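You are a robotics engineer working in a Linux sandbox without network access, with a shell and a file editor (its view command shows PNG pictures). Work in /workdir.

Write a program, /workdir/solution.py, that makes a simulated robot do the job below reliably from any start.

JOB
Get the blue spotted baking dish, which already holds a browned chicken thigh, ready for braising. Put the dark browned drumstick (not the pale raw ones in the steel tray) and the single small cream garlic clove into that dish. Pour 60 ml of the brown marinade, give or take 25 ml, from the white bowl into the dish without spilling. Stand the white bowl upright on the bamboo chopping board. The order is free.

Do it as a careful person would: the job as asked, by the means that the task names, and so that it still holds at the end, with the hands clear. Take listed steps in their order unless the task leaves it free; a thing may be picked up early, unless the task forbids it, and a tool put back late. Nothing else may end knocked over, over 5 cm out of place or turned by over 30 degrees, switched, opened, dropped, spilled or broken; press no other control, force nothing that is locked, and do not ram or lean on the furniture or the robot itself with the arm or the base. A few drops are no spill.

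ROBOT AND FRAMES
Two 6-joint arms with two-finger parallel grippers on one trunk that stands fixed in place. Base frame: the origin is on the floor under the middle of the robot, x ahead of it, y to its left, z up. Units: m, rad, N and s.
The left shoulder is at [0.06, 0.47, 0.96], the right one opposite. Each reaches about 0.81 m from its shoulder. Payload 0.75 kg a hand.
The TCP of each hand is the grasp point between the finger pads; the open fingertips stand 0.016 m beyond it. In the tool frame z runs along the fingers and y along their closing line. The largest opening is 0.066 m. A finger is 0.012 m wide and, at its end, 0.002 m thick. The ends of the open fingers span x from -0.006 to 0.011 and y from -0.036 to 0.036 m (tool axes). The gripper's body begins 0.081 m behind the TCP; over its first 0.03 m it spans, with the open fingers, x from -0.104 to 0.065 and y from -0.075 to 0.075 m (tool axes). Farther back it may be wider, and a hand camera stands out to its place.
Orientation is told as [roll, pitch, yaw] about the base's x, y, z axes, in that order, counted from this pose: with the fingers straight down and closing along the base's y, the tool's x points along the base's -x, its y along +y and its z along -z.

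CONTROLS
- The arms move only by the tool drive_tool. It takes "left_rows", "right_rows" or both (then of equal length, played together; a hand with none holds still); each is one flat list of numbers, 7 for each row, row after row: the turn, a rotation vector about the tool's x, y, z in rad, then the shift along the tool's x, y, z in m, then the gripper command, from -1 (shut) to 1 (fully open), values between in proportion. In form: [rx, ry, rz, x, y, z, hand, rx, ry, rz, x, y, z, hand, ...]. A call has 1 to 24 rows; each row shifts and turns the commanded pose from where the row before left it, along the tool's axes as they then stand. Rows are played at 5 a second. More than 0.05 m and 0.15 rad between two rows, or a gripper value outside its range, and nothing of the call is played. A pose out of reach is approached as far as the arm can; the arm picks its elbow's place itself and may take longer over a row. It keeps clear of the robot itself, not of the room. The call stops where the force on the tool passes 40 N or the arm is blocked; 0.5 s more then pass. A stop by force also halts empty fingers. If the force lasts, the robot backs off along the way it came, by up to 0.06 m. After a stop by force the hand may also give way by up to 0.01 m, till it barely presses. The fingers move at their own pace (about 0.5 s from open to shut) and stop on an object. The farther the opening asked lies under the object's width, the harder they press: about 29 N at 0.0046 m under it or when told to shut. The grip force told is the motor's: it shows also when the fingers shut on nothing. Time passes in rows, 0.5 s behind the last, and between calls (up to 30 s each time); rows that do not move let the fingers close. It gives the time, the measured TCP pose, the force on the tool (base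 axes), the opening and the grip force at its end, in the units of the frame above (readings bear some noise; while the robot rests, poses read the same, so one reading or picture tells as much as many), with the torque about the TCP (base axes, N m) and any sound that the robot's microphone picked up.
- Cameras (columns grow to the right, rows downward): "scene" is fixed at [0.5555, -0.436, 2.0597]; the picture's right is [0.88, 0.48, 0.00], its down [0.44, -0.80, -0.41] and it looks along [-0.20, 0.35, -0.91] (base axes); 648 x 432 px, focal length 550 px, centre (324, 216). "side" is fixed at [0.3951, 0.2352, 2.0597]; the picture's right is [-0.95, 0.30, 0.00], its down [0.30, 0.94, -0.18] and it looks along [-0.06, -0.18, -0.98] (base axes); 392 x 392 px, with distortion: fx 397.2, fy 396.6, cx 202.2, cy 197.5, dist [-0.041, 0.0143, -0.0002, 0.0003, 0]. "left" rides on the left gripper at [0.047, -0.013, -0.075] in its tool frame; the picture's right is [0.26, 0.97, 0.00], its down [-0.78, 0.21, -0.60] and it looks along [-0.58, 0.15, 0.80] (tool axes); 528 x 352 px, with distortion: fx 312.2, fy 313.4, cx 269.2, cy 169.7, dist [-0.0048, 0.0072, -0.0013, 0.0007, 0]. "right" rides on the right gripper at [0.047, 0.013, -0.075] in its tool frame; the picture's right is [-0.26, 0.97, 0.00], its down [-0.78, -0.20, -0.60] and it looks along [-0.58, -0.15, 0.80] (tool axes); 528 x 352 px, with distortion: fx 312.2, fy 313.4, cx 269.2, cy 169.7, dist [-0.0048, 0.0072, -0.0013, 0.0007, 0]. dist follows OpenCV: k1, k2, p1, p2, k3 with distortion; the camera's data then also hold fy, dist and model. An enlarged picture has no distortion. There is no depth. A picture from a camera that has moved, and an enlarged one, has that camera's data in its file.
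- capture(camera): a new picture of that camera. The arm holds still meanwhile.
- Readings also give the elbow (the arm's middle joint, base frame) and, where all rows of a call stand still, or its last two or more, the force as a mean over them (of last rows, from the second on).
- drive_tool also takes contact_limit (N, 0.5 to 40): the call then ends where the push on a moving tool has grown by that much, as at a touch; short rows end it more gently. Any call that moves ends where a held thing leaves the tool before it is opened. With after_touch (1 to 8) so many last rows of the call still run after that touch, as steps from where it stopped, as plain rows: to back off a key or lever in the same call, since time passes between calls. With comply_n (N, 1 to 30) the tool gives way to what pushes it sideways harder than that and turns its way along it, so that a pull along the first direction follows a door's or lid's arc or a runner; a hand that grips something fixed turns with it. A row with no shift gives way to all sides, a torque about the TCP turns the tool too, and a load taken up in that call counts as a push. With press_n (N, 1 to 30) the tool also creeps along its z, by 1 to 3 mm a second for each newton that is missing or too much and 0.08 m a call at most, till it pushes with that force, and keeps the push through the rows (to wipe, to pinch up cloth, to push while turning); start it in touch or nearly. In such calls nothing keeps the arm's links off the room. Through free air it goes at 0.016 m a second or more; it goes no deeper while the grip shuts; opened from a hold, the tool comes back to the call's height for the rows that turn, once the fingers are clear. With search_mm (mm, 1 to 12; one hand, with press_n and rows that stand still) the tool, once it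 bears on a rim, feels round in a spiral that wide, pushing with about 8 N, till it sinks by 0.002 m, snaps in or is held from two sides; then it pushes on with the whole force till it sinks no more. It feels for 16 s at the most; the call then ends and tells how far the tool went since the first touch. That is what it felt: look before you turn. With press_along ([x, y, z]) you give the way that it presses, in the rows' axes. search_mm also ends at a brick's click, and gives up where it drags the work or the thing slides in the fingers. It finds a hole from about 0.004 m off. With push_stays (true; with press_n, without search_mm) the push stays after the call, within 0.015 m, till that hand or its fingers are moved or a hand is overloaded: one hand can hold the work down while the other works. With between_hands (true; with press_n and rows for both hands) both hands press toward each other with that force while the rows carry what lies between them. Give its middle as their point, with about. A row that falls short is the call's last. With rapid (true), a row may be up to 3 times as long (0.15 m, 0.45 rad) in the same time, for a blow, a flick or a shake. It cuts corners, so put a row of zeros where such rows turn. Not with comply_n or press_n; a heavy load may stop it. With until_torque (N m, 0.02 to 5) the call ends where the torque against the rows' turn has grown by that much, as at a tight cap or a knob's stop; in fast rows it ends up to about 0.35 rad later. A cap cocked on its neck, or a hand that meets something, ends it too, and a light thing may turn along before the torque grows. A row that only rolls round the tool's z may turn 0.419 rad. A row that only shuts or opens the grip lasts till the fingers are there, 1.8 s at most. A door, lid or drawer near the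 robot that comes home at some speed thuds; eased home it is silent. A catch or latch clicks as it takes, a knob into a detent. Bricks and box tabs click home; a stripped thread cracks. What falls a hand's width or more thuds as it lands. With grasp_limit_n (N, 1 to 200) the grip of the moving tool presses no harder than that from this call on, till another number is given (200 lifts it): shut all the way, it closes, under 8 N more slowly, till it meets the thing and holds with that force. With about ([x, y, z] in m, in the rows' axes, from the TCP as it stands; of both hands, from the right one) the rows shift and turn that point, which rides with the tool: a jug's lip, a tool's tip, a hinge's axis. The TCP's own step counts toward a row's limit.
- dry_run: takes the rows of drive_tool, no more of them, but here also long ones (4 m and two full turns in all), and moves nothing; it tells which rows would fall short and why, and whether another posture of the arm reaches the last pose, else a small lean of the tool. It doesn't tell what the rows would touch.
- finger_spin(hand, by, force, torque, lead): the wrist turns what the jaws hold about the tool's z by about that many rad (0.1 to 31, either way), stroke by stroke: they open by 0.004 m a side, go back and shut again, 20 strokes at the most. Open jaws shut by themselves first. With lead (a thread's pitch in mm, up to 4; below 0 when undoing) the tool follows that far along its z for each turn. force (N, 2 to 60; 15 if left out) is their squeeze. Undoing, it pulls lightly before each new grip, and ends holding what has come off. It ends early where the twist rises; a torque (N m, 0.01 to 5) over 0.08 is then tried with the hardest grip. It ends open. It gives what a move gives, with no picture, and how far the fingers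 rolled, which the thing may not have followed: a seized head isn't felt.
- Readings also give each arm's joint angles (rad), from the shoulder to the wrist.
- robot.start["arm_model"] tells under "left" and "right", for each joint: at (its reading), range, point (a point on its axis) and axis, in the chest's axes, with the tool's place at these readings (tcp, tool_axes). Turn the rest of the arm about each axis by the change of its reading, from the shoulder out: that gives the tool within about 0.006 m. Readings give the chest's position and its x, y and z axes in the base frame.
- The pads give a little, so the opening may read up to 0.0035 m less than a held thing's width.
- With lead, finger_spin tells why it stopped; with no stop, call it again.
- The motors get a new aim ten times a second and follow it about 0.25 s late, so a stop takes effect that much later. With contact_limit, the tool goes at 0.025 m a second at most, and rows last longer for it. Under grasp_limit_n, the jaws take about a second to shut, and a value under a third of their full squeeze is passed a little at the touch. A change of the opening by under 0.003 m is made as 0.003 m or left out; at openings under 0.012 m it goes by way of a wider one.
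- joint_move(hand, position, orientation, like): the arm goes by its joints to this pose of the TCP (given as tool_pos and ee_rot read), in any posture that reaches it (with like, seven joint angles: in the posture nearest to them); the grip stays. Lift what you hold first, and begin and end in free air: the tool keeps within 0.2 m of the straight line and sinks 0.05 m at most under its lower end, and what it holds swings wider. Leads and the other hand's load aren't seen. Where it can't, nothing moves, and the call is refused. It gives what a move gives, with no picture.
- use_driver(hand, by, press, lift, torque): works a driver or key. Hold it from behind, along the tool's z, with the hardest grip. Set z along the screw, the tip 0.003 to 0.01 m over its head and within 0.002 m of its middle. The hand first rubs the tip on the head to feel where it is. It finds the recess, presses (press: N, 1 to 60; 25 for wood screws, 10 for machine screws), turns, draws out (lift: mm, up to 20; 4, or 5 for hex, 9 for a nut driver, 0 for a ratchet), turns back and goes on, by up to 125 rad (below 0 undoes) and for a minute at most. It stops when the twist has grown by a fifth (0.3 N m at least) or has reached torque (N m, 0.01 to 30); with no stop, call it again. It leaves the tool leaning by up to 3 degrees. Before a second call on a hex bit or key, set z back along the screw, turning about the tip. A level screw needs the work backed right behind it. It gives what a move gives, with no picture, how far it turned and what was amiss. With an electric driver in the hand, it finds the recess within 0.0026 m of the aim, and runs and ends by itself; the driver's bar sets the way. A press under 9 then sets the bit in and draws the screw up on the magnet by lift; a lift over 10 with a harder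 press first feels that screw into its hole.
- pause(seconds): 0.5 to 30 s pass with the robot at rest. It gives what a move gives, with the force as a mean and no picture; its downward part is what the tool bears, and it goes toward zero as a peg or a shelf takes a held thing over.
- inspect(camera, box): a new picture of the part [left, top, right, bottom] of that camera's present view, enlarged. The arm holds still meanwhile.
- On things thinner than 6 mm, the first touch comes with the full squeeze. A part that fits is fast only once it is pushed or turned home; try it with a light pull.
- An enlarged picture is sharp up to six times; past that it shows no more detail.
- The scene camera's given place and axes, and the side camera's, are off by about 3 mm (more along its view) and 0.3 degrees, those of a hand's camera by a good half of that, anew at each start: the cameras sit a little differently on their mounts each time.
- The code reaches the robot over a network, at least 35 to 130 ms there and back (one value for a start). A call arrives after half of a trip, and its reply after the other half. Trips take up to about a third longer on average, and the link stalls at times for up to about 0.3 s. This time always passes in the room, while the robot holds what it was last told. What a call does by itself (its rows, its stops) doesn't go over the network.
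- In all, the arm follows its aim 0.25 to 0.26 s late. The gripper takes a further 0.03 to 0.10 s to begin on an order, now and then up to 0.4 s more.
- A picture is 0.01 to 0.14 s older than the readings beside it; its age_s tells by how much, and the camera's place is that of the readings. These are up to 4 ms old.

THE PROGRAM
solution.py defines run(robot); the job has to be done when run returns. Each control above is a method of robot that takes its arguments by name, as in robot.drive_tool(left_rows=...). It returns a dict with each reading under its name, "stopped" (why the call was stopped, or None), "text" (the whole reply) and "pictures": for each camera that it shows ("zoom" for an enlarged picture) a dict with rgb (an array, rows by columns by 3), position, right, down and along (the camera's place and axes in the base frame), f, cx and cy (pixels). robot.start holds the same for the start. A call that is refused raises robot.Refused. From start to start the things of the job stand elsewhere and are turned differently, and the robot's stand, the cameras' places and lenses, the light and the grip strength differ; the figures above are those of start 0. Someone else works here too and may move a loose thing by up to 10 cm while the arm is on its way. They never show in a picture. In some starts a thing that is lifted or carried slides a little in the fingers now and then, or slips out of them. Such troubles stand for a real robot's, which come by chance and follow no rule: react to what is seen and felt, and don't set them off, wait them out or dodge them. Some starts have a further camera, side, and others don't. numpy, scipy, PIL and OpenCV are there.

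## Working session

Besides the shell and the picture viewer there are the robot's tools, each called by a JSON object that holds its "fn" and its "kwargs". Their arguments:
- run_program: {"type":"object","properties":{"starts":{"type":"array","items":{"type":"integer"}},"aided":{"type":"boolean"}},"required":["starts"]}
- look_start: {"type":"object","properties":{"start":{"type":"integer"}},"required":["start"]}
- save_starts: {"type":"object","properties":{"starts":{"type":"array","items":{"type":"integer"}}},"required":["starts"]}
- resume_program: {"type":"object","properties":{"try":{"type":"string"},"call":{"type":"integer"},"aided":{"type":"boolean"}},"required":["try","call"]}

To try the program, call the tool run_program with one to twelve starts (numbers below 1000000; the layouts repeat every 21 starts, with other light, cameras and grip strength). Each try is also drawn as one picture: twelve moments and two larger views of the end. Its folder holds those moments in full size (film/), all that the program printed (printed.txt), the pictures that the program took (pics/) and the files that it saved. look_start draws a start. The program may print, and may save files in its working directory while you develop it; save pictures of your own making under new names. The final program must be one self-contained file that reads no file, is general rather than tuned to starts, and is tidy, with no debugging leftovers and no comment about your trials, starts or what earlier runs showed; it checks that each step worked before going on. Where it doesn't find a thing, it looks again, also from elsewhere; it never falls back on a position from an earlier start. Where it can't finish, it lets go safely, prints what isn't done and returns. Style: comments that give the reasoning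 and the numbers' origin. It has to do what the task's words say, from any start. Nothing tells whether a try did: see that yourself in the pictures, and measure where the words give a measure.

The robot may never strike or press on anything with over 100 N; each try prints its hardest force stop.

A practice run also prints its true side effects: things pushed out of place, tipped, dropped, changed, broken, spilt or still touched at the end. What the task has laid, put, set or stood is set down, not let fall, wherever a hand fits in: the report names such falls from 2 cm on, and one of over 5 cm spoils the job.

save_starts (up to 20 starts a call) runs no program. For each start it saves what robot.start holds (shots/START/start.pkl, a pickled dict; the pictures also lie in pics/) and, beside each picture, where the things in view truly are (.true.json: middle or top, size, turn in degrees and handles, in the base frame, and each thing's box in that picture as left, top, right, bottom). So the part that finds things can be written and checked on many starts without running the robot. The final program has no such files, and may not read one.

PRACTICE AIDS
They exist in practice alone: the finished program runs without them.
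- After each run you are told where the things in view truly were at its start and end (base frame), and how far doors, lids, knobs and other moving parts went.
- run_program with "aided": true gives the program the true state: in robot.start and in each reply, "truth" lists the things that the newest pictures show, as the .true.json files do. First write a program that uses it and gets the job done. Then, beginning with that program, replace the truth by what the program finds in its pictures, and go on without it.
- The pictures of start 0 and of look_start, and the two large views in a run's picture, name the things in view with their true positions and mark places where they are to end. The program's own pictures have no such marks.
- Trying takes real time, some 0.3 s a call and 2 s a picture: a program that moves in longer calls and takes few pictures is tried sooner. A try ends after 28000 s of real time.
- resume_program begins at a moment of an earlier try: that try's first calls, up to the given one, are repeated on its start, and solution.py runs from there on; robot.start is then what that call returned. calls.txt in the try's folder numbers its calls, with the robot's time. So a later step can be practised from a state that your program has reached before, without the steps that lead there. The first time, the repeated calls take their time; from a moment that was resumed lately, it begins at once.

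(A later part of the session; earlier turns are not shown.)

```bash
cd /workdir/dev; cat parts/4_job.py
```

```text
# ---------------------------------------------------------------- knowing where things are

# A standing vessel in a hand camera's picture. The rim's centre and normal are in the camera's
# frame, so that they follow the fitted offsets; height is where the rim has to be.
Sighting = namedtuple("Sighting", "picture vessel centre normal height")


class Kitchen:
    """The two arms, and what their cameras have found out."""

    def __init__(self, robot):
        self.robot = robot
        self.left, self.right = Arm(robot, "left"), Arm(robot, "right")
        self.fixed_cameras = [name for name in ("side", "scene") if name in robot.start["pictures"]]
        self.sightings = []
        self.board, self.board_pictures = None, []

    def other(self, arm):
        return self.right if arm is self.left else self.left

    def attempt(self, step, *arguments, times=1):
        """Runs a step, up to so many times; True once it has gone through without trouble."""
        for _ in range(times):
            try:
                step(*arguments)
                return True
            except (Trouble, self.robot.Refused) as trouble:
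                print(trouble)
        return False

    # -- places to look from

    def go_to_view(self, arm, target, distance, elevation, sideways=0.0, azimuth=None, avoid=()):
        """Brings a hand camera to look at target, as nearly as asked as the arm can.

        The azimuth, from target to camera, counts from the arm's own shoulder unless
        it is given. The hand keeps clear of the other one, also at the poses in avoid.
        """
        if azimuth is None:
            azimuth = azimuth_of(arm.shoulder - target)
        other = self.other(arm)
        taken = np.vstack([other.body(pose) for pose in [other.pose, *avoid]])
        options = sorted((lower + 0.6 * abs(aside) + 3 * farther, lower, aside, farther)
                         for lower in np.arange(0, elevation - 0.6, 0.1)
                         for aside in (0, -0.3, 0.3, -0.6, 0.6, -1.0, 1.0) for farther in (0, 0.05, 0.12, 0.2))
        for _, lower, aside, farther in options:
            eye = target + (distance + farther) * heading(azimuth + sideways + aside, elevation - lower)
            if np.linalg.norm(eye - arm.shoulder) > 0.7 or eye[2] < TRAVEL_Z + 0.03:
                continue
            poses = [arm.view_pose(target, eye, roll) for roll in np.arange(0, 2 * np.pi, 0.3)]
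            poses = [pose for pose in poses if arm.ease(pose) > 0 and apply(pose, HAND)[:, 2].min() > TRAVEL_Z
                     and np.linalg.norm(arm.body(pose)[:, None] - taken, axis=-1).min() > 0.11]
            if poses:
                # A straight forearm and an unspun hand leave the most room for what follows.
                try:
                    arm.swing(min(poses, key=lambda pose: np.abs(arm.posture_for(pose)[[3, 5]]).sum()))
                    return True
                except self.robot.Refused:
                    continue
        return False

    def park(self, arm):
        """Hand open and drawn back in front of its own shoulder."""
        arm.swing(pose_of(FINGERS_DOWN, arm.shoulder + [0.24, 0, 0.2]))
        if arm.command < 1:
            arm.grip(FULL_OPENING)

    # -- dish and bowl

    def place(self, vessel, picture=None):
        """The centre of a vessel's rim where it stood at the last sight, or in that picture."""
        seen = next(seen for seen in reversed(self.sightings)
                    if seen.vessel is vessel and picture in (None, seen.picture))
        return apply(seen.picture.pose, seen.centre)

    def standing(self, vessel, point):
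        """The centre of the rim of a vessel that stands at a point."""
        if vessel is BOWL and board_margin(self.board, point).min() > 0:
            return at_height(point, BOARD_Z + BOWL_HEIGHT)
        return at_height(point, vessel.rim_z)

    def look_at_rim(self, arm, vessel, centre, normal=UP):
        """Finds a rim at or near centre: in an enlarged picture, else in the whole view."""
        for target, half in ((centre, 0.06), (None, 0.25)):
            picture = arm.picture(target, vessel.radius + 0.045)
            rim = find_rim(picture, vessel, centre, normal, half)
            if rim:
                return picture, rim
        return picture, None

    def note(self, picture, vessel, rim):
        """Keeps the sight of a standing vessel and refits the offsets."""
        local = np.linalg.inv(picture.pose)
        self.sightings.append(Sighting(picture, vessel, apply(local, rim.centre), local[:3, :3] @ rim.normal,
                                       self.standing(vessel, rim.centre)[2]))
        self.calibrate()

    def sight(self, arm, vessel, guess=None, quality=0.0):
        """Looks at a standing vessel from where the arm is; the picture if it was there.

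        Even with no offsets fitted, a rim comes out within 0.025 m of its height and 0.11 rad of level.
        """
        guess = self.place(vessel) if guess is None else guess
        picture, rim = self.look_at_rim(arm, vessel, self.standing(vessel, guess))
        if (rim and rim.quality > quality and abs(rim.centre[2] - self.standing(vessel, rim.centre)[2]) < 0.035
                and angle_between(rim.normal, UP) < 0.2 and is_the_one(picture, vessel, rim)):
            self.note(picture, vessel, rim)
            return picture
        return None

    def calibrate(self):
        """Fits the joint offsets so that all rims come out level, at their height and in one place.

        The arm's joints are off by about 0.8 degrees and the wrist's by 3; a sight is good
        to 3 mm and 0.7 degrees. The robust loss lets a vessel be moved between two sights.
        """
        usual = np.radians([0.8, 0.8, 0.8, 3, 3, 3] * 2)

        def misfits(x):
            self.left.offsets, self.right.offsets = (x * usual).reshape(2, 6)
            parts, before = [x], {}
            for picture, vessel, centre, normal, height in self.sightings:
                pose = picture.pose
                centre = apply(pose, centre)
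                parts += [[(centre[2] - height) / 0.003], pose[:2, :3] @ normal / 0.012,
                          (centre - before.get(vessel, centre))[:2] / 0.003]
                before[vessel] = centre
            return np.concatenate(parts)

        start = np.r_[self.left.offsets, self.right.offsets] / usual
        start = least_squares(misfits, start, loss="soft_l1", f_scale=1.5, ftol=1e-3).x
        misfits(least_squares(misfits, start, loss="cauchy", f_scale=2.0, ftol=1e-3).x)

    def overviews(self):
        """The fixed cameras' new pictures, then their first ones, in which the arms hide other places."""
        for name in self.fixed_cameras:
            yield Picture(self.robot.capture(camera=name)["pictures"][name])
        for name in self.fixed_cameras:
            yield Picture(self.robot.start["pictures"][name])

    def hints(self, arm, vessel, near):
        """Places worth a look: the known ones, what the fixed cameras show, then all along the counter."""
        if near is not None:
            yield self.standing(vessel, near)
        if any(seen.vessel is vessel for seen in self.sightings):
            yield self.place(vessel)
        ahead = np.array([0.45, 0.0, vessel.rim_z])
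        for picture in self.overviews():
            yield from rim_guesses(picture, vessel, ahead, 0.5, count=2)
        for inward in (0.2, 0.45, -0.05, 0.7):
            yield ahead + [0, arm.shoulder[1] - np.sign(arm.shoulder[1]) * inward, 0]

    def find(self, arm, vessel, distance=0.32, near=None):
        """Searches for a vessel and ends looking down on it; returns that picture."""
        for hint in self.hints(arm, vessel, near):
            for _ in range(3):
                # From afar the dish with its meat looks much like the bowl.
                if vessel is BOWL and apart(hint, self.place(DISH)) < DISH.radius:
                    break
                if not self.go_to_view(arm, hint, distance, 1.45):
                    break
                picture = self.sight(arm, vessel, hint, quality=0.65)
                # Off the middle of the picture a finger may hide too much of it, so that is looked at again.
                guesses = [self.place(vessel)] if picture else rim_guesses(arm.picture(), vessel, hint, 0.25)
                if picture and apart(guesses[0], hint) < 0.05:
                    return picture
                if not guesses or apart(guesses[0], hint) < 0.02:
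                    break
                hint = guesses[0]
        raise Trouble(f"the {vessel.name} is nowhere to be seen")

    def locate_board(self):
        """Fits the board to its pictures with the present offsets; gives the corners that none shows."""
        self.board, unseen = fit_board(self.board_pictures, self.place(DISH, self.board_pictures[0]))
        return unseen

    def survey(self):
        """Finds the dish and the board, from enough sides to fit the offsets; leaves the left hand watching."""
        self.park(self.left)
        self.board_pictures = [self.find(self.right, DISH), self.right.picture()]
        for sideways in (-0.9, 0.9):
            if self.go_to_view(self.right, self.place(DISH), 0.33, 1.0, sideways) and self.sight(self.right, DISH):
                self.board_pictures.append(self.right.picture())
        if self.go_to_view(self.left, self.place(DISH), 0.42, 0.9):
            self.sight(self.left, DISH)
        tried = []
        for _ in range(5):
            corners = [corner for corner in self.locate_board() if all(apart(corner, spot) > 0.05 for spot in tried)]
            if not corners:
                return
            tried.append(min(corners, key=lambda corner: apart(corner, self.right.shoulder)))
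            if self.go_to_view(self.right, 0.7 * tried[-1] + 0.3 * self.board[:3, 3], 0.36, 1.4):
                self.board_pictures.append(self.right.picture())

    # -- food

    def support(self, point):
        """The height of what the fingers meet at a point; they reach 0.015 m round it."""
        return BOARD_Z if board_margin(self.board, point).min() > -0.015 else COUNTER_Z

    def loose_piece(self, picture, food, near, half, last):
        """The food outside the dish, where it was seen last or elsewhere.

        Off the board there are other brown things, so there it has to be of a telling colour, and
        either just beside the board or within the 0.25 m that a piece rolls when it has slipped.
        """
        def likely(piece):
            margin = board_margin(self.board, piece.grasp).min()
            within_roll = last is not None and apart(piece.grasp, last) < 0.25
            return margin > 0 or piece.vivid and (margin > -0.11 or within_roll)

        pieces = find_pieces(picture, food, at_height(near, self.support(near) + food.half_height), half)
        pieces = [piece for piece in pieces if apart(piece.grasp, self.place(DISH)) > DISH.radius and likely(piece)]
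        return max(pieces, default=None, key=lambda piece: (
            min(board_margin(self.board, piece.grasp).min(), 0), -apart(piece.grasp, near)))

    def food_hints(self, food, last):
        """Places worth a look: the last one, what the fixed cameras show, then all over and round the board."""
        if last is not None:
            yield last
        # Drawn back, the hand hides none of the board.
        self.park(self.right)
        for picture in self.overviews():
            piece = self.loose_piece(picture, food, self.board[:3, 3], 0.45, last)
            if piece:
                yield piece.grasp
        spots = [apply(self.board, np.r_[BOARD_HALF * [x, y], 0])
                 for x in (-1.5, -0.8, 0, 0.8, 1.5) for y in (-0.6, 0.6)]
        yield from sorted(spots, key=lambda spot: apart(spot, self.board[:3, 3] if last is None else last))

    def find_food(self, food, last):
        """Searches for a food with the right hand's camera, and measures it from above."""
        for hint in self.food_hints(food, last):
            for _ in range(3):
                if not self.go_to_view(self.right, hint, 0.26, 1.5):
                    break
                piece = self.loose_piece(self.right.picture(), food, hint, 0.19, last)
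                if not piece:
                    break
                if apart(piece.grasp, hint) < 0.03 and self.support(hint) == self.support(piece.grasp):
                    return piece
                hint = piece.grasp
        raise Trouble(f"the {food.name} is nowhere to be seen")


# ---------------------------------------------------------------- food into the dish

def best_spots(view, room, piece, shoulder):
    """For each turn of the piece: a merit, the turn, and the place in the dish with most room.

    The fingers need room too; one thickens to about 0.014 m where it passes the wall or the meat.
    """
    outline = piece.outline - piece.grasp
    across = np.cross(UP, piece.axis)
    half_width = np.abs(outline[np.abs(outline @ piece.axis) < 0.01] @ across).max()
    fingers = [side * across * (half_width + 0.014) + along * piece.axis
               for side in (-1, 1) for along in (-0.01, 0.01)]
    footprint = np.vstack([outline, fingers, [np.zeros(3)]])
    spots = view.points[::2, ::2][room[::2, ::2] > 0]
    if not len(spots):
        raise Trouble("there is no room in the dish")
    options = []
    for yaw in np.arange(-2.0, 2.01, 0.1):
        clearance = view.lookup(room, spots[:, None] + footprint @ about_z(yaw).T).min(1)
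        # Room beyond 0.012 m is worth little, and a turn of 1 rad costs as much as 0.004 m.
        # Farther than 0.58 m from the shoulder the hand has to lean.
        merit = (np.minimum(clearance, 0.012) + 0.1 * clearance - 0.004 * abs(yaw)
                 - 0.2 * np.maximum(apart(spots, shoulder) - 0.58, 0))
        options.append((merit.max(), yaw, spots[merit.argmax()]))
    return options


def takes_of(arm, food, piece, support):
    """The reachable poses that grip the piece across its length, each with a cost for its lean.

    Leaning along the piece does little harm; leaning aside lifts one pad off its middle.
    """
    for flip, along, aside in product((0, np.pi), np.arange(-0.84, 0.85, 0.07),
                                      (0, -0.12, 0.12, -0.25, 0.25, -0.4, 0.4, -0.55, 0.55)):
        rotation = about_z(azimuth_of(piece.axis) + flip) @ about_y(-along) @ turn([aside, 0, 0]) @ FINGERS_DOWN
        # The fingertips must not go under the support by more than the soft joints give.
        tips = (np.array([[0, y, FINGERTIP] for y in (-0.025, 0.025)]) @ rotation.T)[:, 2].min()
        pose = pose_of(rotation, at_height(piece.grasp, support + max(food.half_height - 0.003, -tips - 0.001)))
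        if arm.ease(pose) > 0.05 and apply(pose, HAND[:-2])[:, 2].min() > DISH.rim_z:
            yield 0.01 * abs(along) + 0.03 * abs(aside), pose


def plan_transfer(arm, food, piece, support, spots):
    """The poses that take the piece and set it down; the hand may lean further on the way, to reach."""
    takes = list(takes_of(arm, food, piece, support))
    options = [(cost - merit + 0.04 * extra, take, yaw, spot, extra)
               for (cost, take), (merit, yaw, spot), extra in product(takes, spots, (0, 0.15, 0.3))]
    for _, take, yaw, spot, extra in sorted(options, key=lambda option: option[0]):
        further = turn(extra * unit(np.cross(spot - arm.shoulder, UP)))
        put = pose_of(further @ about_z(yaw) @ take[:3, :3],
                      at_height(spot, DISH_FLOOR_Z + take[2, 3] - support + 0.002))
        # A joint that would have to turn by more than 2.3 rad goes the long way round.
        if (arm.ease(put) > 0.05 and apply(put, HAND[:-2])[:, 2].min() > MEAT_TOP_Z
                and np.abs(arm.posture_for(put) - arm.posture_for(take)).max() < 2.3):
            return take, put
    raise Trouble(f"the {food.name} is out of reach")


class Transfer:
    """One food's way into the dish in the right hand, watched by the left hand's camera."""

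    def __init__(self, kitchen, food):
        self.kitchen, self.food, self.arm = kitchen, food, kitchen.right
        self.piece = self.take = None
        self.first_room = None
        self.done = False

    @property
    def held(self):
        return self.arm.command == -1 and self.food.widths[0] < self.arm.width < self.food.widths[1]

    def run(self):
        """Whatever goes wrong, frees the hand, looks anew and tries again. True once the food is seen in the dish."""
        for _ in range(7):
            self.kitchen.attempt(self.try_once)
            if self.done or not self.kitchen.attempt(self.put_back, times=3):
                break
        return self.done

    def try_once(self):
        kitchen, arm = self.kitchen, self.arm
        picture = kitchen.find(arm, DISH)
        dish = kitchen.place(DISH)
        view, room = room_in_dish(picture, dish)
        if self.first_room is None:
            self.first_room = room
        # Garlic shows in the dish by its colour, the drumstick beside the thigh by the room it takes.
        if self.food is GARLIC:
            pieces = find_pieces(picture, GARLIC, at_height(dish, DISH_FLOOR_Z + GARLIC.half_height), 0.12)
            self.done = self.take is not None and any(apart(piece.grasp, dish) < DISH_INSIDE for piece in pieces)
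        else:
            self.done = ((self.first_room > 0).sum() - (room > 0).sum()) * view.cell ** 2 > self.food.area / 2
        if self.done:
            return
        self.piece = kitchen.find_food(self.food, self.piece and self.piece.grasp)
        self.take, put = plan_transfer(arm, self.food, self.piece, kitchen.support(self.piece.grasp),
                                       best_spots(view, room, self.piece, arm.shoulder))
        print(self.food.name, self.piece.grasp, self.piece.axis, "take", arm.posture_for(self.take).round(2), "put", put[:3, 3] - dish, arm.posture_for(put).round(2))  #D
        self.grip()
        self.lift()
        for _ in range(3):
            self.carry(put, self.high)
            if not kitchen.sight(kitchen.left, DISH):
                break
            moved = at_height(kitchen.place(DISH) - dish, 0)
            print("dish moved", moved, "width", arm.width)  #D
            if np.linalg.norm(moved) < 0.008:
                break
            put, dish = shifted(put, moved), dish + moved
        self.set_down(put)

    def close_look(self):
        """A pose just over the piece, turned as for the grip, from which the camera sees all of it.

        The camera looks 0.6 rad off the fingers' line; tipping the hand brings it overhead.
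        """
        arm, over = self.arm, pose_of(self.take[:3, :3], self.piece.outline.mean(0))
        looks = [over @ pose_of(about_y(tip), about_y(tip) @ [0.055, 0, -0.09]) for tip in (0, 0.2, 0.4)]
        return max(looks, key=lambda look: (min(arm.ease(look), 0), -apart((look @ arm.mount)[:3, 3], over[:3, 3])))

    def grip(self):
        """Checks from close by that the piece still lies there, and grips it."""
        arm, food, piece = self.arm, self.food, self.piece
        close = self.close_look()
        lowest = apply(close, HAND)[:, 2].min()
        arm.swing(arm.drawn_in(shifted(close, UP * max(0, TRAVEL_Z - lowest))))
        arm.glide(arm.drawn_in(shifted(close, UP * max(0, MEAT_TOP_Z + 0.012 - lowest))))
        again = self.kitchen.loose_piece(arm.picture(), food, piece.grasp, 0.15, piece.grasp)
        print("close", again and again.grasp - piece.grasp)  #D
        if not again or apart(again.grasp, piece.grasp) > 0.012 or abs(again.axis @ piece.axis) < 0.9:
            self.piece = again or piece
            raise Trouble(f"the {food.name} is no longer where it was")
        # Neither look is the better one along the piece; across it, this one shares the grip's errors.
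        across, off = unit(at_height(self.take[:3, 1], 0)), at_height(again.grasp - piece.grasp, 0)
        self.take = shifted(self.take, (off + across * (off @ across)) / 2)
        arm.grip(food.widths[1] + 0.018)
        arm.reach(self.take @ pose_of(np.eye(3), [0, 0, -food.half_height - 0.03]), within=0.003, speed=0.06)
        arm.reach(self.take, within=0.003, speed=0.03, free=False)
        print("at", arm.pose[:3, 3] - self.take[:3, 3])  #D
        arm.grip(0)
        print("width", arm.width)  #D

    @property
    def high(self):
        """From here the piece clears the rim and the meat even if it hangs down by 0.5 rad."""
        return MEAT_TOP_Z + 0.03 + 0.5 * apart(self.piece.outline, self.piece.grasp).max()

    def carry(self, pose, height, speed=0.1):
        """Takes the piece to that height over a pose."""
        if not self.held:
            raise Trouble(f"the {self.food.name} is not in the fingers")
        self.arm.glide(self.arm.drawn_in(pose_of(pose[:3, :3], at_height(pose[:3, 3], height))), speed)

    def lift(self):
        start = self.arm.pose
        self.carry(start, start[2, 3] + 0.04, speed=0.04)
        self.carry(start, self.high, speed=0.08)

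    def set_down(self, pose):
        self.carry(pose, pose[2, 3] + 0.04, speed=0.06)
        self.arm.glide(pose, speed=0.03, free=False)
        print("put", pose[:3, 3], self.arm.pose[:3, 3] - pose[:3, 3], self.arm.width)  #D
        self.release()

    def release(self):
        """Opens by 6 mm a side, which clears the piece but not its neighbours, and draws back."""
        self.arm.grip(self.arm.width + 0.012)
        self.arm.glide(self.arm.drawn_in(self.arm.pose @ pose_of(np.eye(3), [0, 0, -0.055])), speed=0.05)

    def put_back(self):
        """Lays a piece that is still held where it came from, and leaves the hand open and high."""
        arm = self.arm
        if self.held:
            if apart(arm.pose[:3, 3], self.take[:3, 3]) > 0.02:
                self.carry(arm.pose, self.high)
                self.carry(self.take, self.high)
            self.set_down(self.take)
        elif arm.command == -1:
            self.release()
        arm.rise()
        if arm.command < 1:
            arm.grip(FULL_OPENING)
```

```bash
cd /workdir/dev; cat parts/5_bowl.py; cat parts/dev_tail.py
```

```text
# ---------------------------------------------------------------- the bowl

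def rim_grip():
    """The tool's pose on the bowl's rim, in a frame at the rim's centre with y toward the grip.

    The fingers lie along the wall 26 degrees below the sphere's equator and reach 0.045 m down
    it. The bowl's weight pries them open only at under 0.023 m, so it may slide and still hang
    level. They lean 38 degrees along the rim, which gives the wrist the range for the pour.
    """
    below, lean = np.radians([26, 38])
    outward = np.array([0, np.cos(below), -np.sin(below)])
    along = turn(-lean * outward) @ [0, -np.sin(below), -np.cos(below)]
    aside = np.cross(outward, along)
    return pose_of(np.c_[aside, outward, along],
                   BOWL_CENTRE * UP + BOWL.radius * outward + 0.017 * along - 0.010 * aside)


def off_the_rim(pose):
    """The tool's pose drawn up and back along the fingers, till their tips clear the rim by 0.02 m."""
    return shifted(pose, 0.075 * unit(UP - pose[:3, 2]))


class Bowl:
    """The bowl in the left hand, watched by the right hand's camera. Its pose is that of its rim."""

    GRIP = rim_grip()
    # The rim's centre when carried and poured from: tilted, the foot hangs 0.08 m lower.
    HIGH = MEAT_TOP_Z + 0.08 + 0.022

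    def __init__(self, kitchen):
        self.kitchen, self.arm, self.eye = kitchen, kitchen.left, kitchen.right
        self.in_hand = np.linalg.inv(self.GRIP)
        self.origin = None               # where it stood before it was lifted
        self.last_seen = None
        self.regrips = 0
        self.at_first = self.full = None     # its volume when first lifted, and over the dish
        self.poured = 0.0

    @property
    def pose(self):
        return self.arm.pose @ self.in_hand

    @property
    def held(self):
        """The wall is 0.004 m thick, and its curve adds to the reading the more the bowl has turned."""
        return self.arm.command == -1 and 0.0015 < self.arm.width < 0.03

    def tool_for(self, pose):
        return pose @ np.linalg.inv(self.in_hand)

    def level(self, height=None):
        """The bowl's present pose made level, at another height if that is given."""
        pose = self.pose
        return pose_of(align(pose[:3, 2], UP) @ pose[:3, :3], at_height(pose[:3, 3], height or pose[2, 3]))

    def drawn_in(self, pose):
        return self.arm.drawn_in(self.tool_for(pose)) @ self.in_hand

    def move(self, pose, speed=0.08, rate=0.25, free=True):
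        if not self.held:
            raise Trouble("the bowl has left the fingers")
        self.arm.glide(self.tool_for(pose), speed, rate, self.in_hand[:3, 3], free)

    def look(self):
        """Sees how the bowl really hangs in the fingers; gives the picture and the rim, or None."""
        pose = self.pose
        picture, rim = self.kitchen.look_at_rim(self.eye, BOWL, pose[:3, 3], pose[:3, 2])
        # A bowl that has slid hangs lower, and has swung down round the fingers.
        for swing in (0.0, 0.35, 0.7, 1.0):
            swung = turned(shifted(pose, -0.02 * UP), turn(swing * pose[:3, 0]), self.arm.pose[:3, 3])
            rim = rim or find_rim(picture, BOWL, swung[:3, 3], swung[:3, 2], 0.05)
        if rim is None:
            print("   bowl not seen")  #D
            return None
        self.last_seen = rim.centre
        self.in_hand = np.linalg.inv(self.arm.pose) @ pose_of(align(pose[:3, 2], rim.normal) @ pose[:3, :3], rim.centre)
        N = self.GRIP @ self.in_hand; print(f"   #{len(self.kitchen.robot.log)} bowl", rim.centre, np.degrees(rim.normal[:2]).round(1), round(rim.quality, 2), "in hand", (N[:3, 3] * 1e3).round(0), np.degrees(N[:2, 2]).round(1), "w", self.arm.width, "V", round(measure_volume(picture, rim) or 0), "D", round(-1e3 * apply(np.linalg.inv(self.in_hand), FINGERTIP * UP)[2]))  #D
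        return picture, rim

    def bring_to(self, pose, within=0.006, speed=0.08):
        """Moves the bowl to a pose, by sight."""
        for _ in range(3):
            self.move(pose, speed)
            if not (self.look() or self.look()):
                raise Trouble("the bowl is out of sight")
            if (np.linalg.norm(self.pose[:3, 3] - pose[:3, 3]) < within
                    and angle_between(self.pose[:3, 2], pose[:3, 2]) < 8 * within):
                return

    def volume(self):
        for _ in range(2):
            seen = self.look()
            volume = measure_volume(*seen) if seen else None
            if volume is not None:
                return volume
        raise Trouble("the marinade's level is not to be seen")

    def easiest_yaw(self, centre, lifts):
        """The turn about the upright at which the arm holds the bowl best, at these heights over centre."""
        ahead = azimuth_of(centre - self.arm.shoulder)

        def merit(yaw):
            ease = min(self.arm.ease(self.tool_for(pose_of(about_z(yaw), centre + lift * UP))) for lift in lifts)
            return min(ease, 0.3) - 0.1 * abs(yaw - ahead - 0.4)

        return max(ahead + np.arange(-0.6, 1.41, 0.1), key=merit)

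    # -- taking it

    def take(self):
        """Finds the bowl, pinches its rim and lifts it, looking at each stage whether it hangs level."""
        kitchen, arm = self.kitchen, self.arm
        kitchen.park(self.eye)
        kitchen.find(arm, BOWL, 0.28, self.last_seen)
        for sideways in (-0.9, 0.9) if self.last_seen is None else ():
            if kitchen.go_to_view(arm, kitchen.place(BOWL), 0.28, 1.0, sideways):
                kitchen.sight(arm, BOWL)
        self.in_hand = np.linalg.inv(self.GRIP)
        self.last_seen = centre = kitchen.standing(BOWL, kitchen.place(BOWL))
        self.origin = pose_of(about_z(self.easiest_yaw(centre, (0, self.HIGH - centre[2]))), centre)
        grip = self.tool_for(self.origin)
        before = off_the_rim(grip)
        arm.swing(arm.drawn_in(shifted(before, 0.1 * UP)))
        arm.grip(0.05)
        self.watch(self.origin)
        self.check_place()
        arm.reach(before, within=0.003)
        self.check_place()
        arm.reach(grip, speed=0.03, free=False)
        arm.grip(0)
        self.look()
        self.bring_to(self.level(centre[2] + 0.025), speed=0.02)
        self.at_first = self.at_first or self.volume()
        self.check_pinch()
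        self.bring_to(self.drawn_in(self.level(self.HIGH)), within=0.01, speed=0.05)
        self.check_pinch()

    def watch(self, pose):
        """Brings the other hand's camera to where it shows the bowl at and over a pose."""
        if not self.kitchen.go_to_view(self.eye, pose[:3, 3] + 0.03 * UP, 0.34, 0.95, avoid=[self.tool_for(pose)]):
            raise Trouble("there is no place to watch the bowl from")

    def check_place(self):
        """The fingers open wide enough for a bowl that is 0.015 m off its place."""
        seen = self.kitchen.sight(self.eye, BOWL)
        self.last_seen = self.kitchen.place(BOWL)
        if not seen or apart(self.last_seen, self.origin[:3, 3]) > 0.015:
            raise Trouble("the bowl is no longer where it was")

    def check_pinch(self):
        """A bowl that has slid could not slide again, so it is put back and taken anew, up to three times.

        A firm pinch gives by 0.25 rad at most under the weight, and stays 0.038 m deep or more.
        """
        depth = -apply(np.linalg.inv(self.in_hand), FINGERTIP * UP)[2]
        given = angle_between((self.GRIP @ self.in_hand)[:3, 2], UP)
        if (depth < 0.033 or given > 0.4) and not self.has_poured and self.regrips < 3:
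            self.regrips += 1
            raise Trouble("the bowl has slid in the fingers")

    # -- pouring

    def plan_pour(self, dish, steepest):
        """A function from tilt to the bowl's pose over the dish, and the azimuth that it pours to.

        The marinade clings to the outer wall and falls from under the bowl's middle, so that
        goes over the dish's middle, or up to 0.035 m short of it if the reach calls for that.
        """
        ahead = azimuth_of(dish - self.arm.shoulder)

        def plan(yaw, lip, short):
            way = heading(ahead + yaw + lip)
            centre = at_height(dish - 0.01 * way - short * heading(ahead), self.HIGH)
            return lambda tilt: pose_of(turn(np.cross(UP, way) * tilt) @ about_z(ahead + yaw), centre)

        def merit(option):
            tools = [self.tool_for(plan(*option)(tilt)) for tilt in np.linspace(0, steepest, 4)]
            clearance = min(apply(tool, HAND)[:, 2].min() for tool in tools) - MEAT_TOP_Z
            return min(*map(self.arm.ease, tools), 0.15, 10 * clearance) - 0.05 * abs(option[1] + 2.3) - 4 * option[2]

        # The fingers are at 1.57 rad round the rim; a lip at -2.3 faces the watching arm.
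        best = max(product(np.arange(-0.2, 1.41, 0.1), (-1.7, -2.0, -2.3, -2.6, -2.9), (0, 0.02, 0.035)), key=merit)
        print("pour plan", best, merit(best))  #D
        if merit(best) < -0.3:
            raise Trouble("the dish is out of reach for pouring")
        return plan(*best), ahead + best[0] + best[1]

    def go_over_dish(self):
        """Sets up the camera and carries the level bowl over the dish; gives the pour's poses."""
        kitchen = self.kitchen
        for _ in range(4):
            dish = kitchen.place(DISH)
            tilted, way = self.plan_pour(dish, 1.1)
            # From in front of the lip the camera sees the marinade's edge at every tilt.
            kitchen.go_to_view(self.eye, tilted(0)[:3, 3] - 0.04 * UP, 0.32, 0.9, azimuth=way + 0.25,
                               avoid=[self.tool_for(tilted(tilt)) for tilt in (0, 0.5, 1.0)])
            if not kitchen.sight(self.eye, DISH):
                kitchen.find(self.eye, DISH)
            elif apart(kitchen.place(DISH), dish) < 0.01:
                self.bring_to(tilted(0))
                kitchen.sight(self.eye, DISH)
                if apart(kitchen.place(DISH), dish) < 0.01:
                    return tilted
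        raise Trouble("the bowl could not be brought over the dish")

    def pour_rest(self, tilted):
        """Tilts on in small steps till enough has left the bowl, and tilts back.

        A degree of tilt is worth about 8 ml, and the flow lags it by some seconds.
        """
        tilt = brimming_tilt(self.full - self.poured) - 0.08
        steepest = brimming_tilt(max(self.full - POUR_ML - POUR_TOLERANCE, 0)) + 0.12
        try:
            # Coming from well below, no correction can spill over the lip.
            self.bring_to(tilted(tilt - 0.15))
            self.move(tilted(tilt))
            self.arm.wait(1.0)
            # Tilted, the surface reads a little lower than at rest, so like is compared with like.
            full, flow = self.volume() + self.poured, 0.0
            while self.poured + 0.7 * flow < POUR_ML - 4 and tilt < steepest:
                self.check_pinch()
                if flow < 5:
                    tilt += 0.025
                    self.move(tilted(tilt))
                else:
                    self.arm.wait(0.6)
                gone = full - self.volume()
                self.poured, flow = gone, max(gone - self.poured, 0.0)
                print("tilt", np.degrees(tilt).round(1), self.poured)  #D
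        finally:
            if self.held:
                self.move(tilted(tilt - 0.25), rate=0.6)
                self.move(tilted(0))

    def pour(self):
        """Pours, measures what is left in the level bowl, and adds more if it was too little."""
        tilted = self.go_over_dish()
        for _ in range(4):
            # The marinade comes to rest, and the last drops fall while the bowl is over the dish.
            self.arm.wait(2.0)
            left = np.mean([self.volume(), self.volume()])
            self.full = self.full or left
            self.poured = self.full - left
            print("poured", self.poured, "of", self.full)  #D
            if self.has_poured:
                return
            self.check_pinch()
            self.pour_rest(tilted)

    @property
    def has_poured(self):
        """The volume is seen to within about 10 ml, so only the middle half of the tolerance counts."""
        return self.poured > POUR_ML - POUR_TOLERANCE / 2

    # -- standing it on the board

    def plan_stand(self):
        """The pose on the board, within reach, that keeps the bowl farthest from the dish and the edges.

        The foot must stay inside the groove, 0.03 m from the short edges; behind the long
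        edges there are tall things, so there the whole bowl stays over the board.
        """
        board, dish = self.kitchen.board, self.kitchen.place(DISH)
        grid = np.stack(np.meshgrid(*(np.arange(-half, half, 0.004) for half in BOARD_HALF), [BOWL_HEIGHT]), -1)
        spots = apply(board, grid.reshape(-1, 3))
        # At the height of the dish's rim the bowl's radius is 0.068 m.
        room = np.minimum((board_margin(board, spots) - [BOWL_FOOT + 0.025, BOWL_OUTSIDE]).min(1),
                          apart(spots, dish) - (DISH.radius + DISH.edge + 0.068))
        # Beyond 0.68 m from the shoulder the elbow gets straight.
        merit = room - 0.2 * np.maximum(apart(spots, self.arm.shoulder) - 0.68, 0)
        for index in np.argsort(-merit)[:200:2]:
            pose = pose_of(about_z(self.easiest_yaw(spots[index], (0, 0.04))), spots[index])
            if room[index] > -0.012 and self.arm.ease(self.tool_for(pose)) > 0:
                print("stand", spots[index] - dish, room[index], azimuth_of(pose[:3, 0]), self.arm.posture_for(self.tool_for(pose)))  #D
                return pose
        raise Trouble("there is no room for the bowl on the board")

    def stand_on_board(self):
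        kitchen = self.kitchen
        kitchen.locate_board()
        for _ in range(3):
            dish, stand = kitchen.place(DISH), self.plan_stand()
            self.move(self.drawn_in(shifted(stand, (self.HIGH - stand[2, 3]) * UP)))
            self.watch(stand)
            kitchen.sight(self.eye, DISH)
            if apart(kitchen.place(DISH), dish) < 0.006:
                break
        self.look()
        # At 0.05 m the foot is still over the dish's rim.
        self.bring_to(self.drawn_in(shifted(stand, 0.05 * UP)), speed=0.05)
        self.bring_to(shifted(stand, 0.015 * UP), within=0.003, speed=0.04)
        self.origin = stand
        self.lower_onto(stand)
        self.let_go()

    def check_stand(self):
        """The free bowl has to be seen upright, with its whole foot on the board."""
        kitchen = self.kitchen
        kitchen.park(self.arm)
        kitchen.find(self.eye, BOWL, near=self.last_seen)
        seen, self.last_seen = kitchen.sightings[-1], kitchen.place(BOWL)
        if (angle_between(seen.picture.pose[:3, :3] @ seen.normal, UP) > 0.1
                or abs(self.last_seen[2] - seen.height) > 0.01
                or board_margin(kitchen.board, self.last_seen).min() < BOWL_FOOT):
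            raise Trouble("the bowl does not stand upright on the board")

    def lower_onto(self, pose):
        """Sets the bowl down. The soft arm is sent 4 mm too deep, and deeper while the bowl still sinks."""
        height, in_hand = np.inf, self.in_hand
        for deeper in (0.004, 0.008, 0.012, 0.016):
            self.move(shifted(pose, -deeper * UP), speed=0.02, free=False)
            seen = self.look()
            self.in_hand = in_hand
            if not seen or seen[1].centre[2] > height - 0.0012:
                break
            height = seen[1].centre[2]

    def let_go(self):
        """Opens the fingers and draws them off the rim."""
        arm = self.arm
        if arm.command == -1:
            arm.grip(0.04)
        if arm.pose[2, 3] < BOARD_Z + BOWL_HEIGHT + 0.02:
            arm.glide(arm.drawn_in(off_the_rim(arm.pose)), speed=0.04)
        arm.rise()

    def put_back(self):
        """Stands a bowl that is still held where it stood before, and leaves the hand open and high."""
        if self.held:
            if apart(self.pose[:3, 3], self.origin[:3, 3]) > 0.03:
                self.move(self.drawn_in(self.level(self.HIGH)))
                self.move(self.drawn_in(shifted(self.origin, (self.HIGH - self.origin[2, 3]) * UP)))
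                self.kitchen.attempt(self.watch, self.origin)
            self.look()
            self.move(shifted(self.origin, 0.015 * UP), speed=0.04)
            self.lower_onto(self.origin)
        self.let_go()

    # -- all of it

    def try_once(self):
        self.take()
        if not self.has_poured:
            self.pour()
        self.stand_on_board()

    def run(self):
        """Whatever goes wrong, stands the bowl, looks anew and goes on from there. True once it is on the board."""
        for _ in range(6):
            self.kitchen.attempt(self.try_once)
            if not self.kitchen.attempt(self.put_back, times=3):
                break
            if self.has_poured and self.kitchen.attempt(self.check_stand):
                return True
        return False


# ---------------------------------------------------------------- the job

def run(robot):
    """The food goes in first: it would splash in the marinade."""
    kitchen = Kitchen(robot)
    undone = []
    if kitchen.attempt(kitchen.survey, times=3):
        print("board", kitchen.board[:3, 3] - kitchen.place(DISH), azimuth_of(kitchen.board[:3, 0]), kitchen.place(DISH))  #D
        for food in (DRUMSTICK, GARLIC):
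            if not Transfer(kitchen, food).run():
                undone.append(f"the {food.name} is not in the dish")
        bowl = Bowl(kitchen)
        if not bowl.run():
            undone.append("the bowl is not seen standing on the board")
        if abs(bowl.poured - POUR_ML) > POUR_TOLERANCE:
            undone.append(f"{bowl.poured:.0f} ml of marinade were poured instead of {POUR_ML:.0f}")
        # Two measures of one volume differ by 15 ml at most.
        if bowl.full and bowl.at_first - bowl.full > 15:
            undone.append(f"about {bowl.at_first - bowl.full:.0f} ml were spilt on the way to the dish")
        kitchen.find(kitchen.right, DISH)  #D
    else:
        undone.append("all of it, since the dish on its board was not found")
    for arm in (kitchen.left, kitchen.right):
        # A hand that could not set its load down keeps it rather than drop it.
        if arm.command > -1:
            kitchen.attempt(kitchen.park, arm, times=2)
    print("Not done: " + "; ".join(undone) if undone else f"Done, with {bowl.poured:.0f} ml of marinade.")


# ======== development only
import sys as _sys, pickle as _pickle, time as _time, traceback as _tb
np.set_printoptions(precision=4, suppress=True, linewidth=200)
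_run = run
class _Spy:
    def __init__(s, robot):
        s._r = robot; s.start = robot.start; s.Refused = robot.Refused; s.log = []; s.t = 0; s.old = []
        if globals().get('RESUME'):
            s.start, rec = _pickle.load(open(f'/workdir/runs/{RESUME[0]}/rec.pkl', 'rb')); s.old = rec[:RESUME[1]]
    def __getattr__(s, name):
        f = getattr(s._r, name)
        def call(**k):
            if len(s.log) < len(s.old):
                n, _, r = s.old[len(s.log)]; assert n == name, (len(s.log), n, name); s.log.append((name, k, r))
                if isinstance(r, str): raise s.Refused(r)
                return r
            try: r = f(**k)
            except s._r.Refused as e:
                s.log.append((name, k, str(e))); print('   REFUSED', name, e); raise
            s.log.append((name, k, r)); s.t = r.get('time', s.t)
            if r.get('stopped'): print('   STOPPED', len(s.log), r['stopped'], r.get('left_contact_force'), r.get('right_contact_force'))
            elif 'sound' in r.get('text', '') or 'heard' in r.get('text', ''): print('   SOUND', len(s.log), [l for l in r['text'].split('\n') if 'sound' in l or 'heard' in l])
            return r
        return call
_note = Kitchen.note
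def _note2(self, picture, vessel, rim):
    _note(self, picture, vessel, rim); p, _, c, n, _ = self.sightings[-1]
    print(f'   #{len(getattr(self.robot,"log",[]))} sight {picture.arm.side} {vessel.name} q{rim.quality:.2f} raw', rim.centre, np.degrees(rim.normal[:2]).round(1), 'fit', apply(p.pose, c), np.degrees(p.pose[:2, :3] @ n).round(1), 'off', np.degrees(picture.arm.offsets).round(1))
Kitchen.note = _note2
def run(robot):
    out = _sys.stdout; _sys.stdout = open('log.txt', 'w', buffering=1); spy = _Spy(robot); t0 = _time.process_time()
    try: _run(spy)
    except BaseException: _tb.print_exc(file=_sys.stdout); print('CRASH', file=out)
    finally:
        print('calls', len(spy.log), 'time', spy.t, 'cpu', _time.process_time() - t0)
        _pickle.dump((dict(spy.start), [(n, k, r if isinstance(r, str) else dict(r)) for n, k, r in spy.log]), open('rec.pkl', 'wb')); _sys.stdout = out
```

View /workdir/dev/v.png

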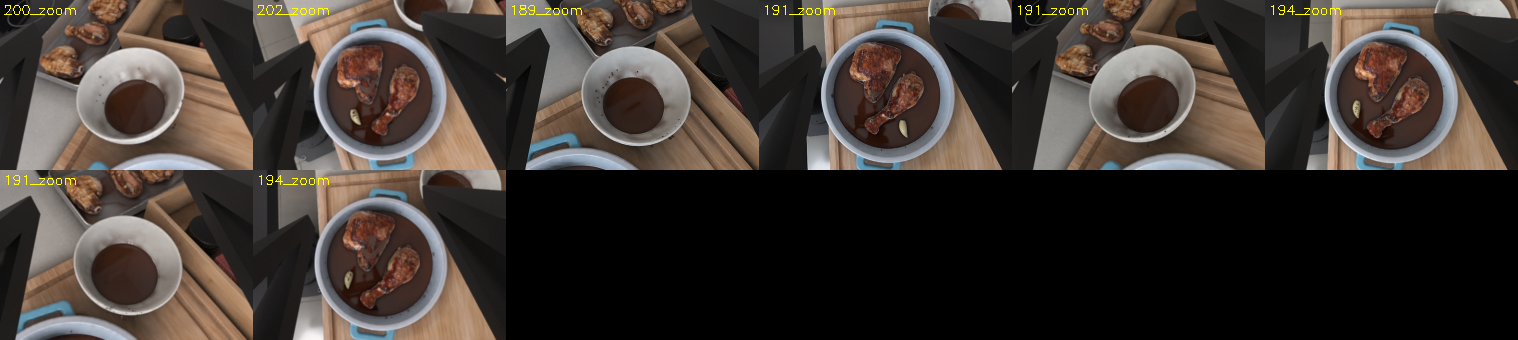

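```bash
cd /workdir; cat runs/023_start109/log.txt | cut -c1-220; ls runs/023_start109; cat runs/023_start109/printed.txt | head -20
```

```text
   #4 sight right dish q0.91 raw [ 0.4385 -0.0982  0.9673] [ 2.8 -2.5] fit [ 0.4565 -0.1122  0.9598] [0.1 0. ] off [-0.   0.3  0.2 -2.8 -0.5 -1.9]
   #7 sight right dish q1.00 raw [ 0.4569 -0.1113  0.9613] [0.3 0.3] fit [ 0.4582 -0.1108  0.9606] [0.3 0.1] off [-0.   0.4  0.4 -2.9 -1.  -1.6]
   #10 sight right dish q0.89 raw [ 0.4587 -0.1116  0.9589] [-0.2  0.3] fit [ 0.458  -0.1112  0.9591] [-0.1  0.2] off [-0.   0.4  0.4 -2.8 -0.9 -1.6]
   #13 sight left dish q0.93 raw [ 0.4494 -0.0832  0.9364] [ 0.3 -4. ] fit [ 0.4555 -0.108   0.9591] [-0.  -0.1] off [-0.1  0.  -0.1 -2.9 -2.7  1.4]
board [ 0.0656 -0.0324 -0.0411] 1.54 [ 0.4555 -0.108   0.9591]
   #19 sight right dish q0.98 raw [ 0.4541 -0.1087  0.9588] [-0.6  0.1] fit [ 0.4534 -0.1085  0.9589] [-0.5  0. ] off [ 0.3  0.4  0.4 -2.6 -0.9 -1.6]
drumstick [ 0.5543 -0.3209  0.936 ] [ 0.8896  0.4568 -0.    ] take [ 0.29  0.8   0.91 -0.    1.44 -0.18] put [-0.012  -0.056  -0.0169] [0.67 0.69 1.07 0.   1.39 0.2 ]
close [-0.001  -0.0015  0.    ]
at [ 0.0013 -0.0012  0.0005]
width 0.0177
   #34 sight left dish q0.85 raw [ 0.4538 -0.1084  0.9592] [ 0.  -0.1] fit [ 0.4538 -0.1086  0.9591] [ 0. -0.] off [-0.1  0.  -0.1 -3.  -2.6  1.5]
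dish moved [ 0.0003 -0.0001  0.    ] width 0.0174
put [ 0.4414 -0.1645  0.942 ] [-0.0009 -0.0003  0.0018] 0.0174
   #42 sight right dish q0.94 raw [ 0.4539 -0.1087  0.9589] [-0.6 -0. ] fit [ 0.4533 -0.1088  0.9589] [-0.5 -0. ] off [ 0.3  0.4  0.4 -2.6 -0.8 -1.6]
   #44 sight right dish q1.00 raw [ 0.4531 -0.1084  0.959 ] [-0.6  0.2] fit [ 0.4527 -0.1084  0.959 ] [-0.5  0.2] off [ 0.2  0.4  0.4 -2.5 -0.7 -1.6]
garlic clove [ 0.4216 -0.3054  0.9245] [0.0298 0.9996 0.    ] take [ 0.43  0.4   1.55 -0.    1.2  -1.11] put [-0.064 -0.028 -0.017] [ 0.79  0.61  1.19 -0.    1.34 -0.45]
close [ 0.0016  0.0015 -0.    ]
at [-0.0002  0.0003  0.0013]
width 0.012
   #59 sight left dish q0.69 raw [ 0.4533 -0.1089  0.9588] [ 0.  -0.1] fit [ 0.4534 -0.109   0.9589] [ 0.  -0.1] off [-0.1  0.  -0.1 -3.1 -2.4  1.6]
dish moved [ 0.0007 -0.0007  0.    ] width 0.012
put [ 0.3887 -0.1364  0.942 ] [-0.0002  0.0009 -0.0001] 0.012
   #67 sight right dish q1.00 raw [ 0.4528 -0.1087  0.9589] [-0.6  0.2] fit [ 0.4524 -0.1087  0.9589] [-0.5  0.2] off [ 0.2  0.4  0.4 -2.5 -0.7 -1.6]
   #71 sight left bowl q1.00 raw [0.4993 0.2522 0.9691] [-2.1 -3.3] fit [0.4966 0.2533 0.969 ] [-1.8 -2.8] off [ 0.5  0.1 -0.  -3.8 -1.4  2.4]
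   #73 sight left bowl q0.79 raw [0.4971 0.2555 0.9701] [-1.8 -0.9] fit [0.4927 0.2583 0.9686] [-0.6 -0.7] off [ 1.   0.3 -0.3 -4.4 -0.4  2.9]
   #75 sight left bowl q0.89 raw [0.4926 0.2541 0.9679] [-1. -0.] fit [0.4908 0.2563 0.9677] [-0.6 -0.1] off [ 1.2  0.3 -0.3 -4.5  0.   2.8]
   #79 sight right bowl q0.95 raw [0.4909 0.2588 0.9676] [0.  0.9] fit [0.4912 0.2588 0.9677] [0.1 0.8] off [ 0.7  0.2  0.5 -2.3 -0.6 -1.6]
   #81 sight right bowl q0.96 raw [0.491  0.2586 0.9681] [0.1 0.8] fit [0.4911 0.2589 0.9683] [0.1 0.8] off [ 0.7  0.3  0.4 -2.3 -0.6 -1.6]
   #84 bowl [0.4923 0.2573 0.9685] [ 0.8 -0.1] 0.78 in hand [0. 2. 1.] [ 0.5 -0.2] w 0.0148 V 158 D 47
   #86 bowl [0.4855 0.2551 0.9751] [-7.6 -7.9] 0.86 in hand [ -4.  -2. -11.] [ -3.5 -10.4] w 0.0099 V 144 D 48
   #88 bowl [0.4913 0.2588 0.9859] [-0.1 -1.7] 0.86 in hand [ -4.  -1. -12.] [ -3.  -11.3] w 0.0099 V 145 D 46
   #90 bowl [0.4921 0.2577 0.9894] [-0.  -0.7] 0.83 in hand [ -4.  -1. -12.] [ -2.9 -11.3] w 0.0099 V 146 D 46
   #91 bowl [0.4921 0.2578 0.9896] [-0.  -0.7] 0.83 in hand [ -4.  -1. -12.] [ -2.9 -11.3] w 0.0099 V 146 D 46
   #93 bowl [0.4928 0.2608 1.0653] [ 0.5 -0.9] 0.89 in hand [ -3.   0. -12.] [ -2.6 -11.6] w 0.0099 V 147 D 46
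pour plan (np.float64(1.0000000000000002), -2.6, 0.02) 0.04081577693479439
   #95 sight right dish q0.88 raw [ 0.4484 -0.1055  0.9584] [ 0.8 -0.2] fit [ 0.4484 -0.1053  0.9585] [ 0.7 -0.2] off [ 0.7  0.3  0.4 -2.3 -0.6 -1.7]
   #97 bowl [ 0.4437 -0.0797  1.069 ] [ 2.2 -0.6] 0.86 in hand [-4.  1. -8.] [ -1.5 -12.1] w 0.0099 V 145 D 50
   #98 sight right dish q0.60 raw [ 0.4485 -0.1052  0.9587] [ 0.8 -0.2] fit [ 0.4488 -0.1051  0.9588] [ 0.7 -0.2] off [ 0.7  0.3  0.4 -2.3 -0.6 -1.7]
   #100 bowl [ 0.4436 -0.0801  1.0698] [ 2.3 -0.6] 0.83 in hand [-4.  1. -7.] [ -1.4 -12. ] w 0.0099 V 144 D 50
   #101 bowl [ 0.4437 -0.0801  1.0697] [ 2.2 -0.6] 0.81 in hand [-4.  1. -8.] [ -1.4 -12. ] w 0.0099 V 145 D 50
poured 0.0 of 144.41010102746776
   #103 bowl [ 0.4462 -0.0813  1.0651] [-17.1 -10.7] 0.82 in hand [ -3.   2. -10.] [ -3.3 -12.4] w 0.0099 V 131 D 49
   #106 bowl [ 0.4443 -0.0837  1.0693] [-23.2 -14.1] 0.85 in hand [-2.  2. -9.] [ -4.  -12.3] w 0.0099 V 131 D 50
   #108 bowl [ 0.444  -0.0837  1.07  ] [-24.2 -15.5] 0.82 in hand [-3.  2. -9.] [ -4.2 -12.6] w 0.0099 V 131 D 50
tilt 29.8 0.17377023029203542
   #110 bowl [ 0.4449 -0.0819  1.0672] [-25.  -15.9] 0.84 in hand [-3.  2. -9.] [ -4.6 -12.4] w 0.0099 V 129 D 50
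tilt 31.2 1.7807961118625713
   #112 bowl [ 0.4452 -0.0824  1.0706] [-26.3 -16. ] 0.84 in hand [-3.  2. -9.] [ -5.1 -12.1] w 0.0099 V 132 D 51
tilt 32.7 -0.7637960231540148
   #114 bowl [ 0.4446 -0.082   1.0687] [-27.2 -17.2] 0.83 in hand [-3.  2. -9.] [ -5.4 -11.9] w 0.0099 V 129 D 51
tilt 34.1 2.185862742518026
   #116 bowl [ 0.4448 -0.0833  1.0709] [-27.9 -17.3] 0.86 in hand [-3.  2. -9.] [ -5.5 -11.7] w 0.0099 V 131 D 51
tilt 35.5 0.18090866000926553
   #118 bowl [ 0.4453 -0.0825  1.0692] [-29.5 -17.9] 0.84 in hand [-3.  3. -9.] [ -6.2 -11.2] w 0.0099 V 128 D 51
tilt 37.0 3.091271920238185
   #120 bowl [ 0.4451 -0.0821  1.0693] [-30.1 -18.8] 0.83 in hand [-3.  3. -8.] [ -6.1 -11.1] w 0.0099 V 123 D 51
tilt 38.4 8.152668800627765
   #122 bowl [ 0.4454 -0.0822  1.0696] [-29.9 -19.1] 0.81 in hand [-3.  3. -8.] [ -6.  -11.4] w 0.0099 V 115 D 51
tilt 38.4 16.092091026808802
   #124 bowl [ 0.4453 -0.0824  1.0697] [-30.2 -18.9] 0.84 in hand [-3.  3. -8.] [ -6.2 -11.2] w 0.0099 V 108 D 51
tilt 38.4 22.66232492769916
   #126 bowl [ 0.4453 -0.0826  1.0698] [-30.1 -18.8] 0.82 in hand [-3.  3. -8.] [ -6.1 -11. ] w 0.0099 V 106 D 51
tilt 38.4 25.231028504723767
   #128 bowl [ 0.4451 -0.0828  1.07  ] [-31.4 -19.1] 0.84 in hand [-3.  3. -7.] [ -6.5 -10.5] w 0.0099 V 102 D 51
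tilt 39.8 29.10778624701652
   #130 bowl [ 0.4445 -0.0831  1.0704] [-31.6 -19.9] 0.82 in hand [-3.  3. -7.] [ -6.2 -10.3] w 0.0099 V 97 D 51
tilt 41.3 34.444098444361146
   #132 bowl [ 0.4443 -0.0831  1.0704] [-31.9 -20.1] 0.82 in hand [-3.  3. -7.] [ -6.3 -10.1] w 0.0099 V 89 D 51
tilt 41.3 41.611836960452095
   #134 bowl [ 0.4443 -0.083   1.0706] [-32.3 -19.6] 0.83 in hand [-3.  3. -7.] [-6.7 -9.8] w 0.0099 V 85 D 51
tilt 41.3 45.71387913696245
   #136 bowl [ 0.4453 -0.0825  1.0721] [-33.  -20.5] 0.83 in hand [-3.  4. -7.] [-7.  -9.7] w 0.0099 V 83 D 51
tilt 42.7 47.90823290457091
   #138 bowl [ 0.4446 -0.0822  1.0699] [-33.5 -20.5] 0.82 in hand [-3.  3. -7.] [-6.8 -8.7] w 0.0099 V 74 D 51
tilt 44.1 57.23315892345077
   #142 bowl [ 0.4455 -0.0847  1.0701] [ 5.1 -3. ] 0.81 in hand [-4.  1. -8.] [ -1.5 -12. ] w 0.0099 V 96 D 50
   #143 bowl [ 0.4458 -0.0846  1.07  ] [ 5.1 -3.1] 0.8 in hand [-4.  1. -8.] [ -1.5 -12.1] w 0.0099 V 96 D 50
poured 48.19901594439858 of 144.41010102746776
stand [0.1637 0.1226 0.0272] 0.015022240461644076 0.21377926535475222 [-0.6542  0.9218  0.8896  0.31    0.4763 -1.3211]
   #148 bowl [0.5963 0.0299 1.0708] [ 0.  -0.5] 0.72 in hand [ -4.   1. -10.] [ -1.6 -12.3] w 0.0099 V 94 D 49
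   #150 bowl [0.6047 0.0256 1.0364] [-1.2 -0.8] 0.74 in hand [ -4.   2. -11.] [ -2.5 -12.6] w 0.0099 V 97 D 48
   #152 bowl [0.6119 0.0172 1.0013] [ 0. -0.] 0.76 in hand [ -4.   1. -12.] [ -2.6 -12.7] w 0.0099 V 97 D 47
   #154 bowl [0.6121 0.0179 0.985 ] [-0.5 -0. ] 0.83 in hand [ -5.   1. -12.] [ -2.7 -12.5] w 0.0099 V 95 D 48
   #156 bowl [0.6127 0.0179 0.9852] [-0.5  0.5] 0.81 in hand [ -5.   1. -11.] [ -2.7 -12.5] w 0.0099 V 96 D 48
   #163 sight right bowl q0.92 raw [0.6115 0.0161 0.9843] [-0.  -0.7] fit [0.6114 0.0157 0.9845] [-0.  -0.7] off [ 0.7  0.2  0.5 -2.3 -0.6 -1.7]
   #165 sight right dish q0.99 raw [ 0.4483 -0.1046  0.9597] [-0.6  0.1] fit [ 0.448  -0.1047  0.9597] [-0.6  0.1] off [ 0.7  0.2  0.5 -2.3 -0.6 -1.7]
Done, with 48 ml of marinade.
calls 167 time 204.3 cpu 10.31058589
calls.txt
film
film.png
log.txt
pics
printed.txt
rec.pkl
solution.py
```

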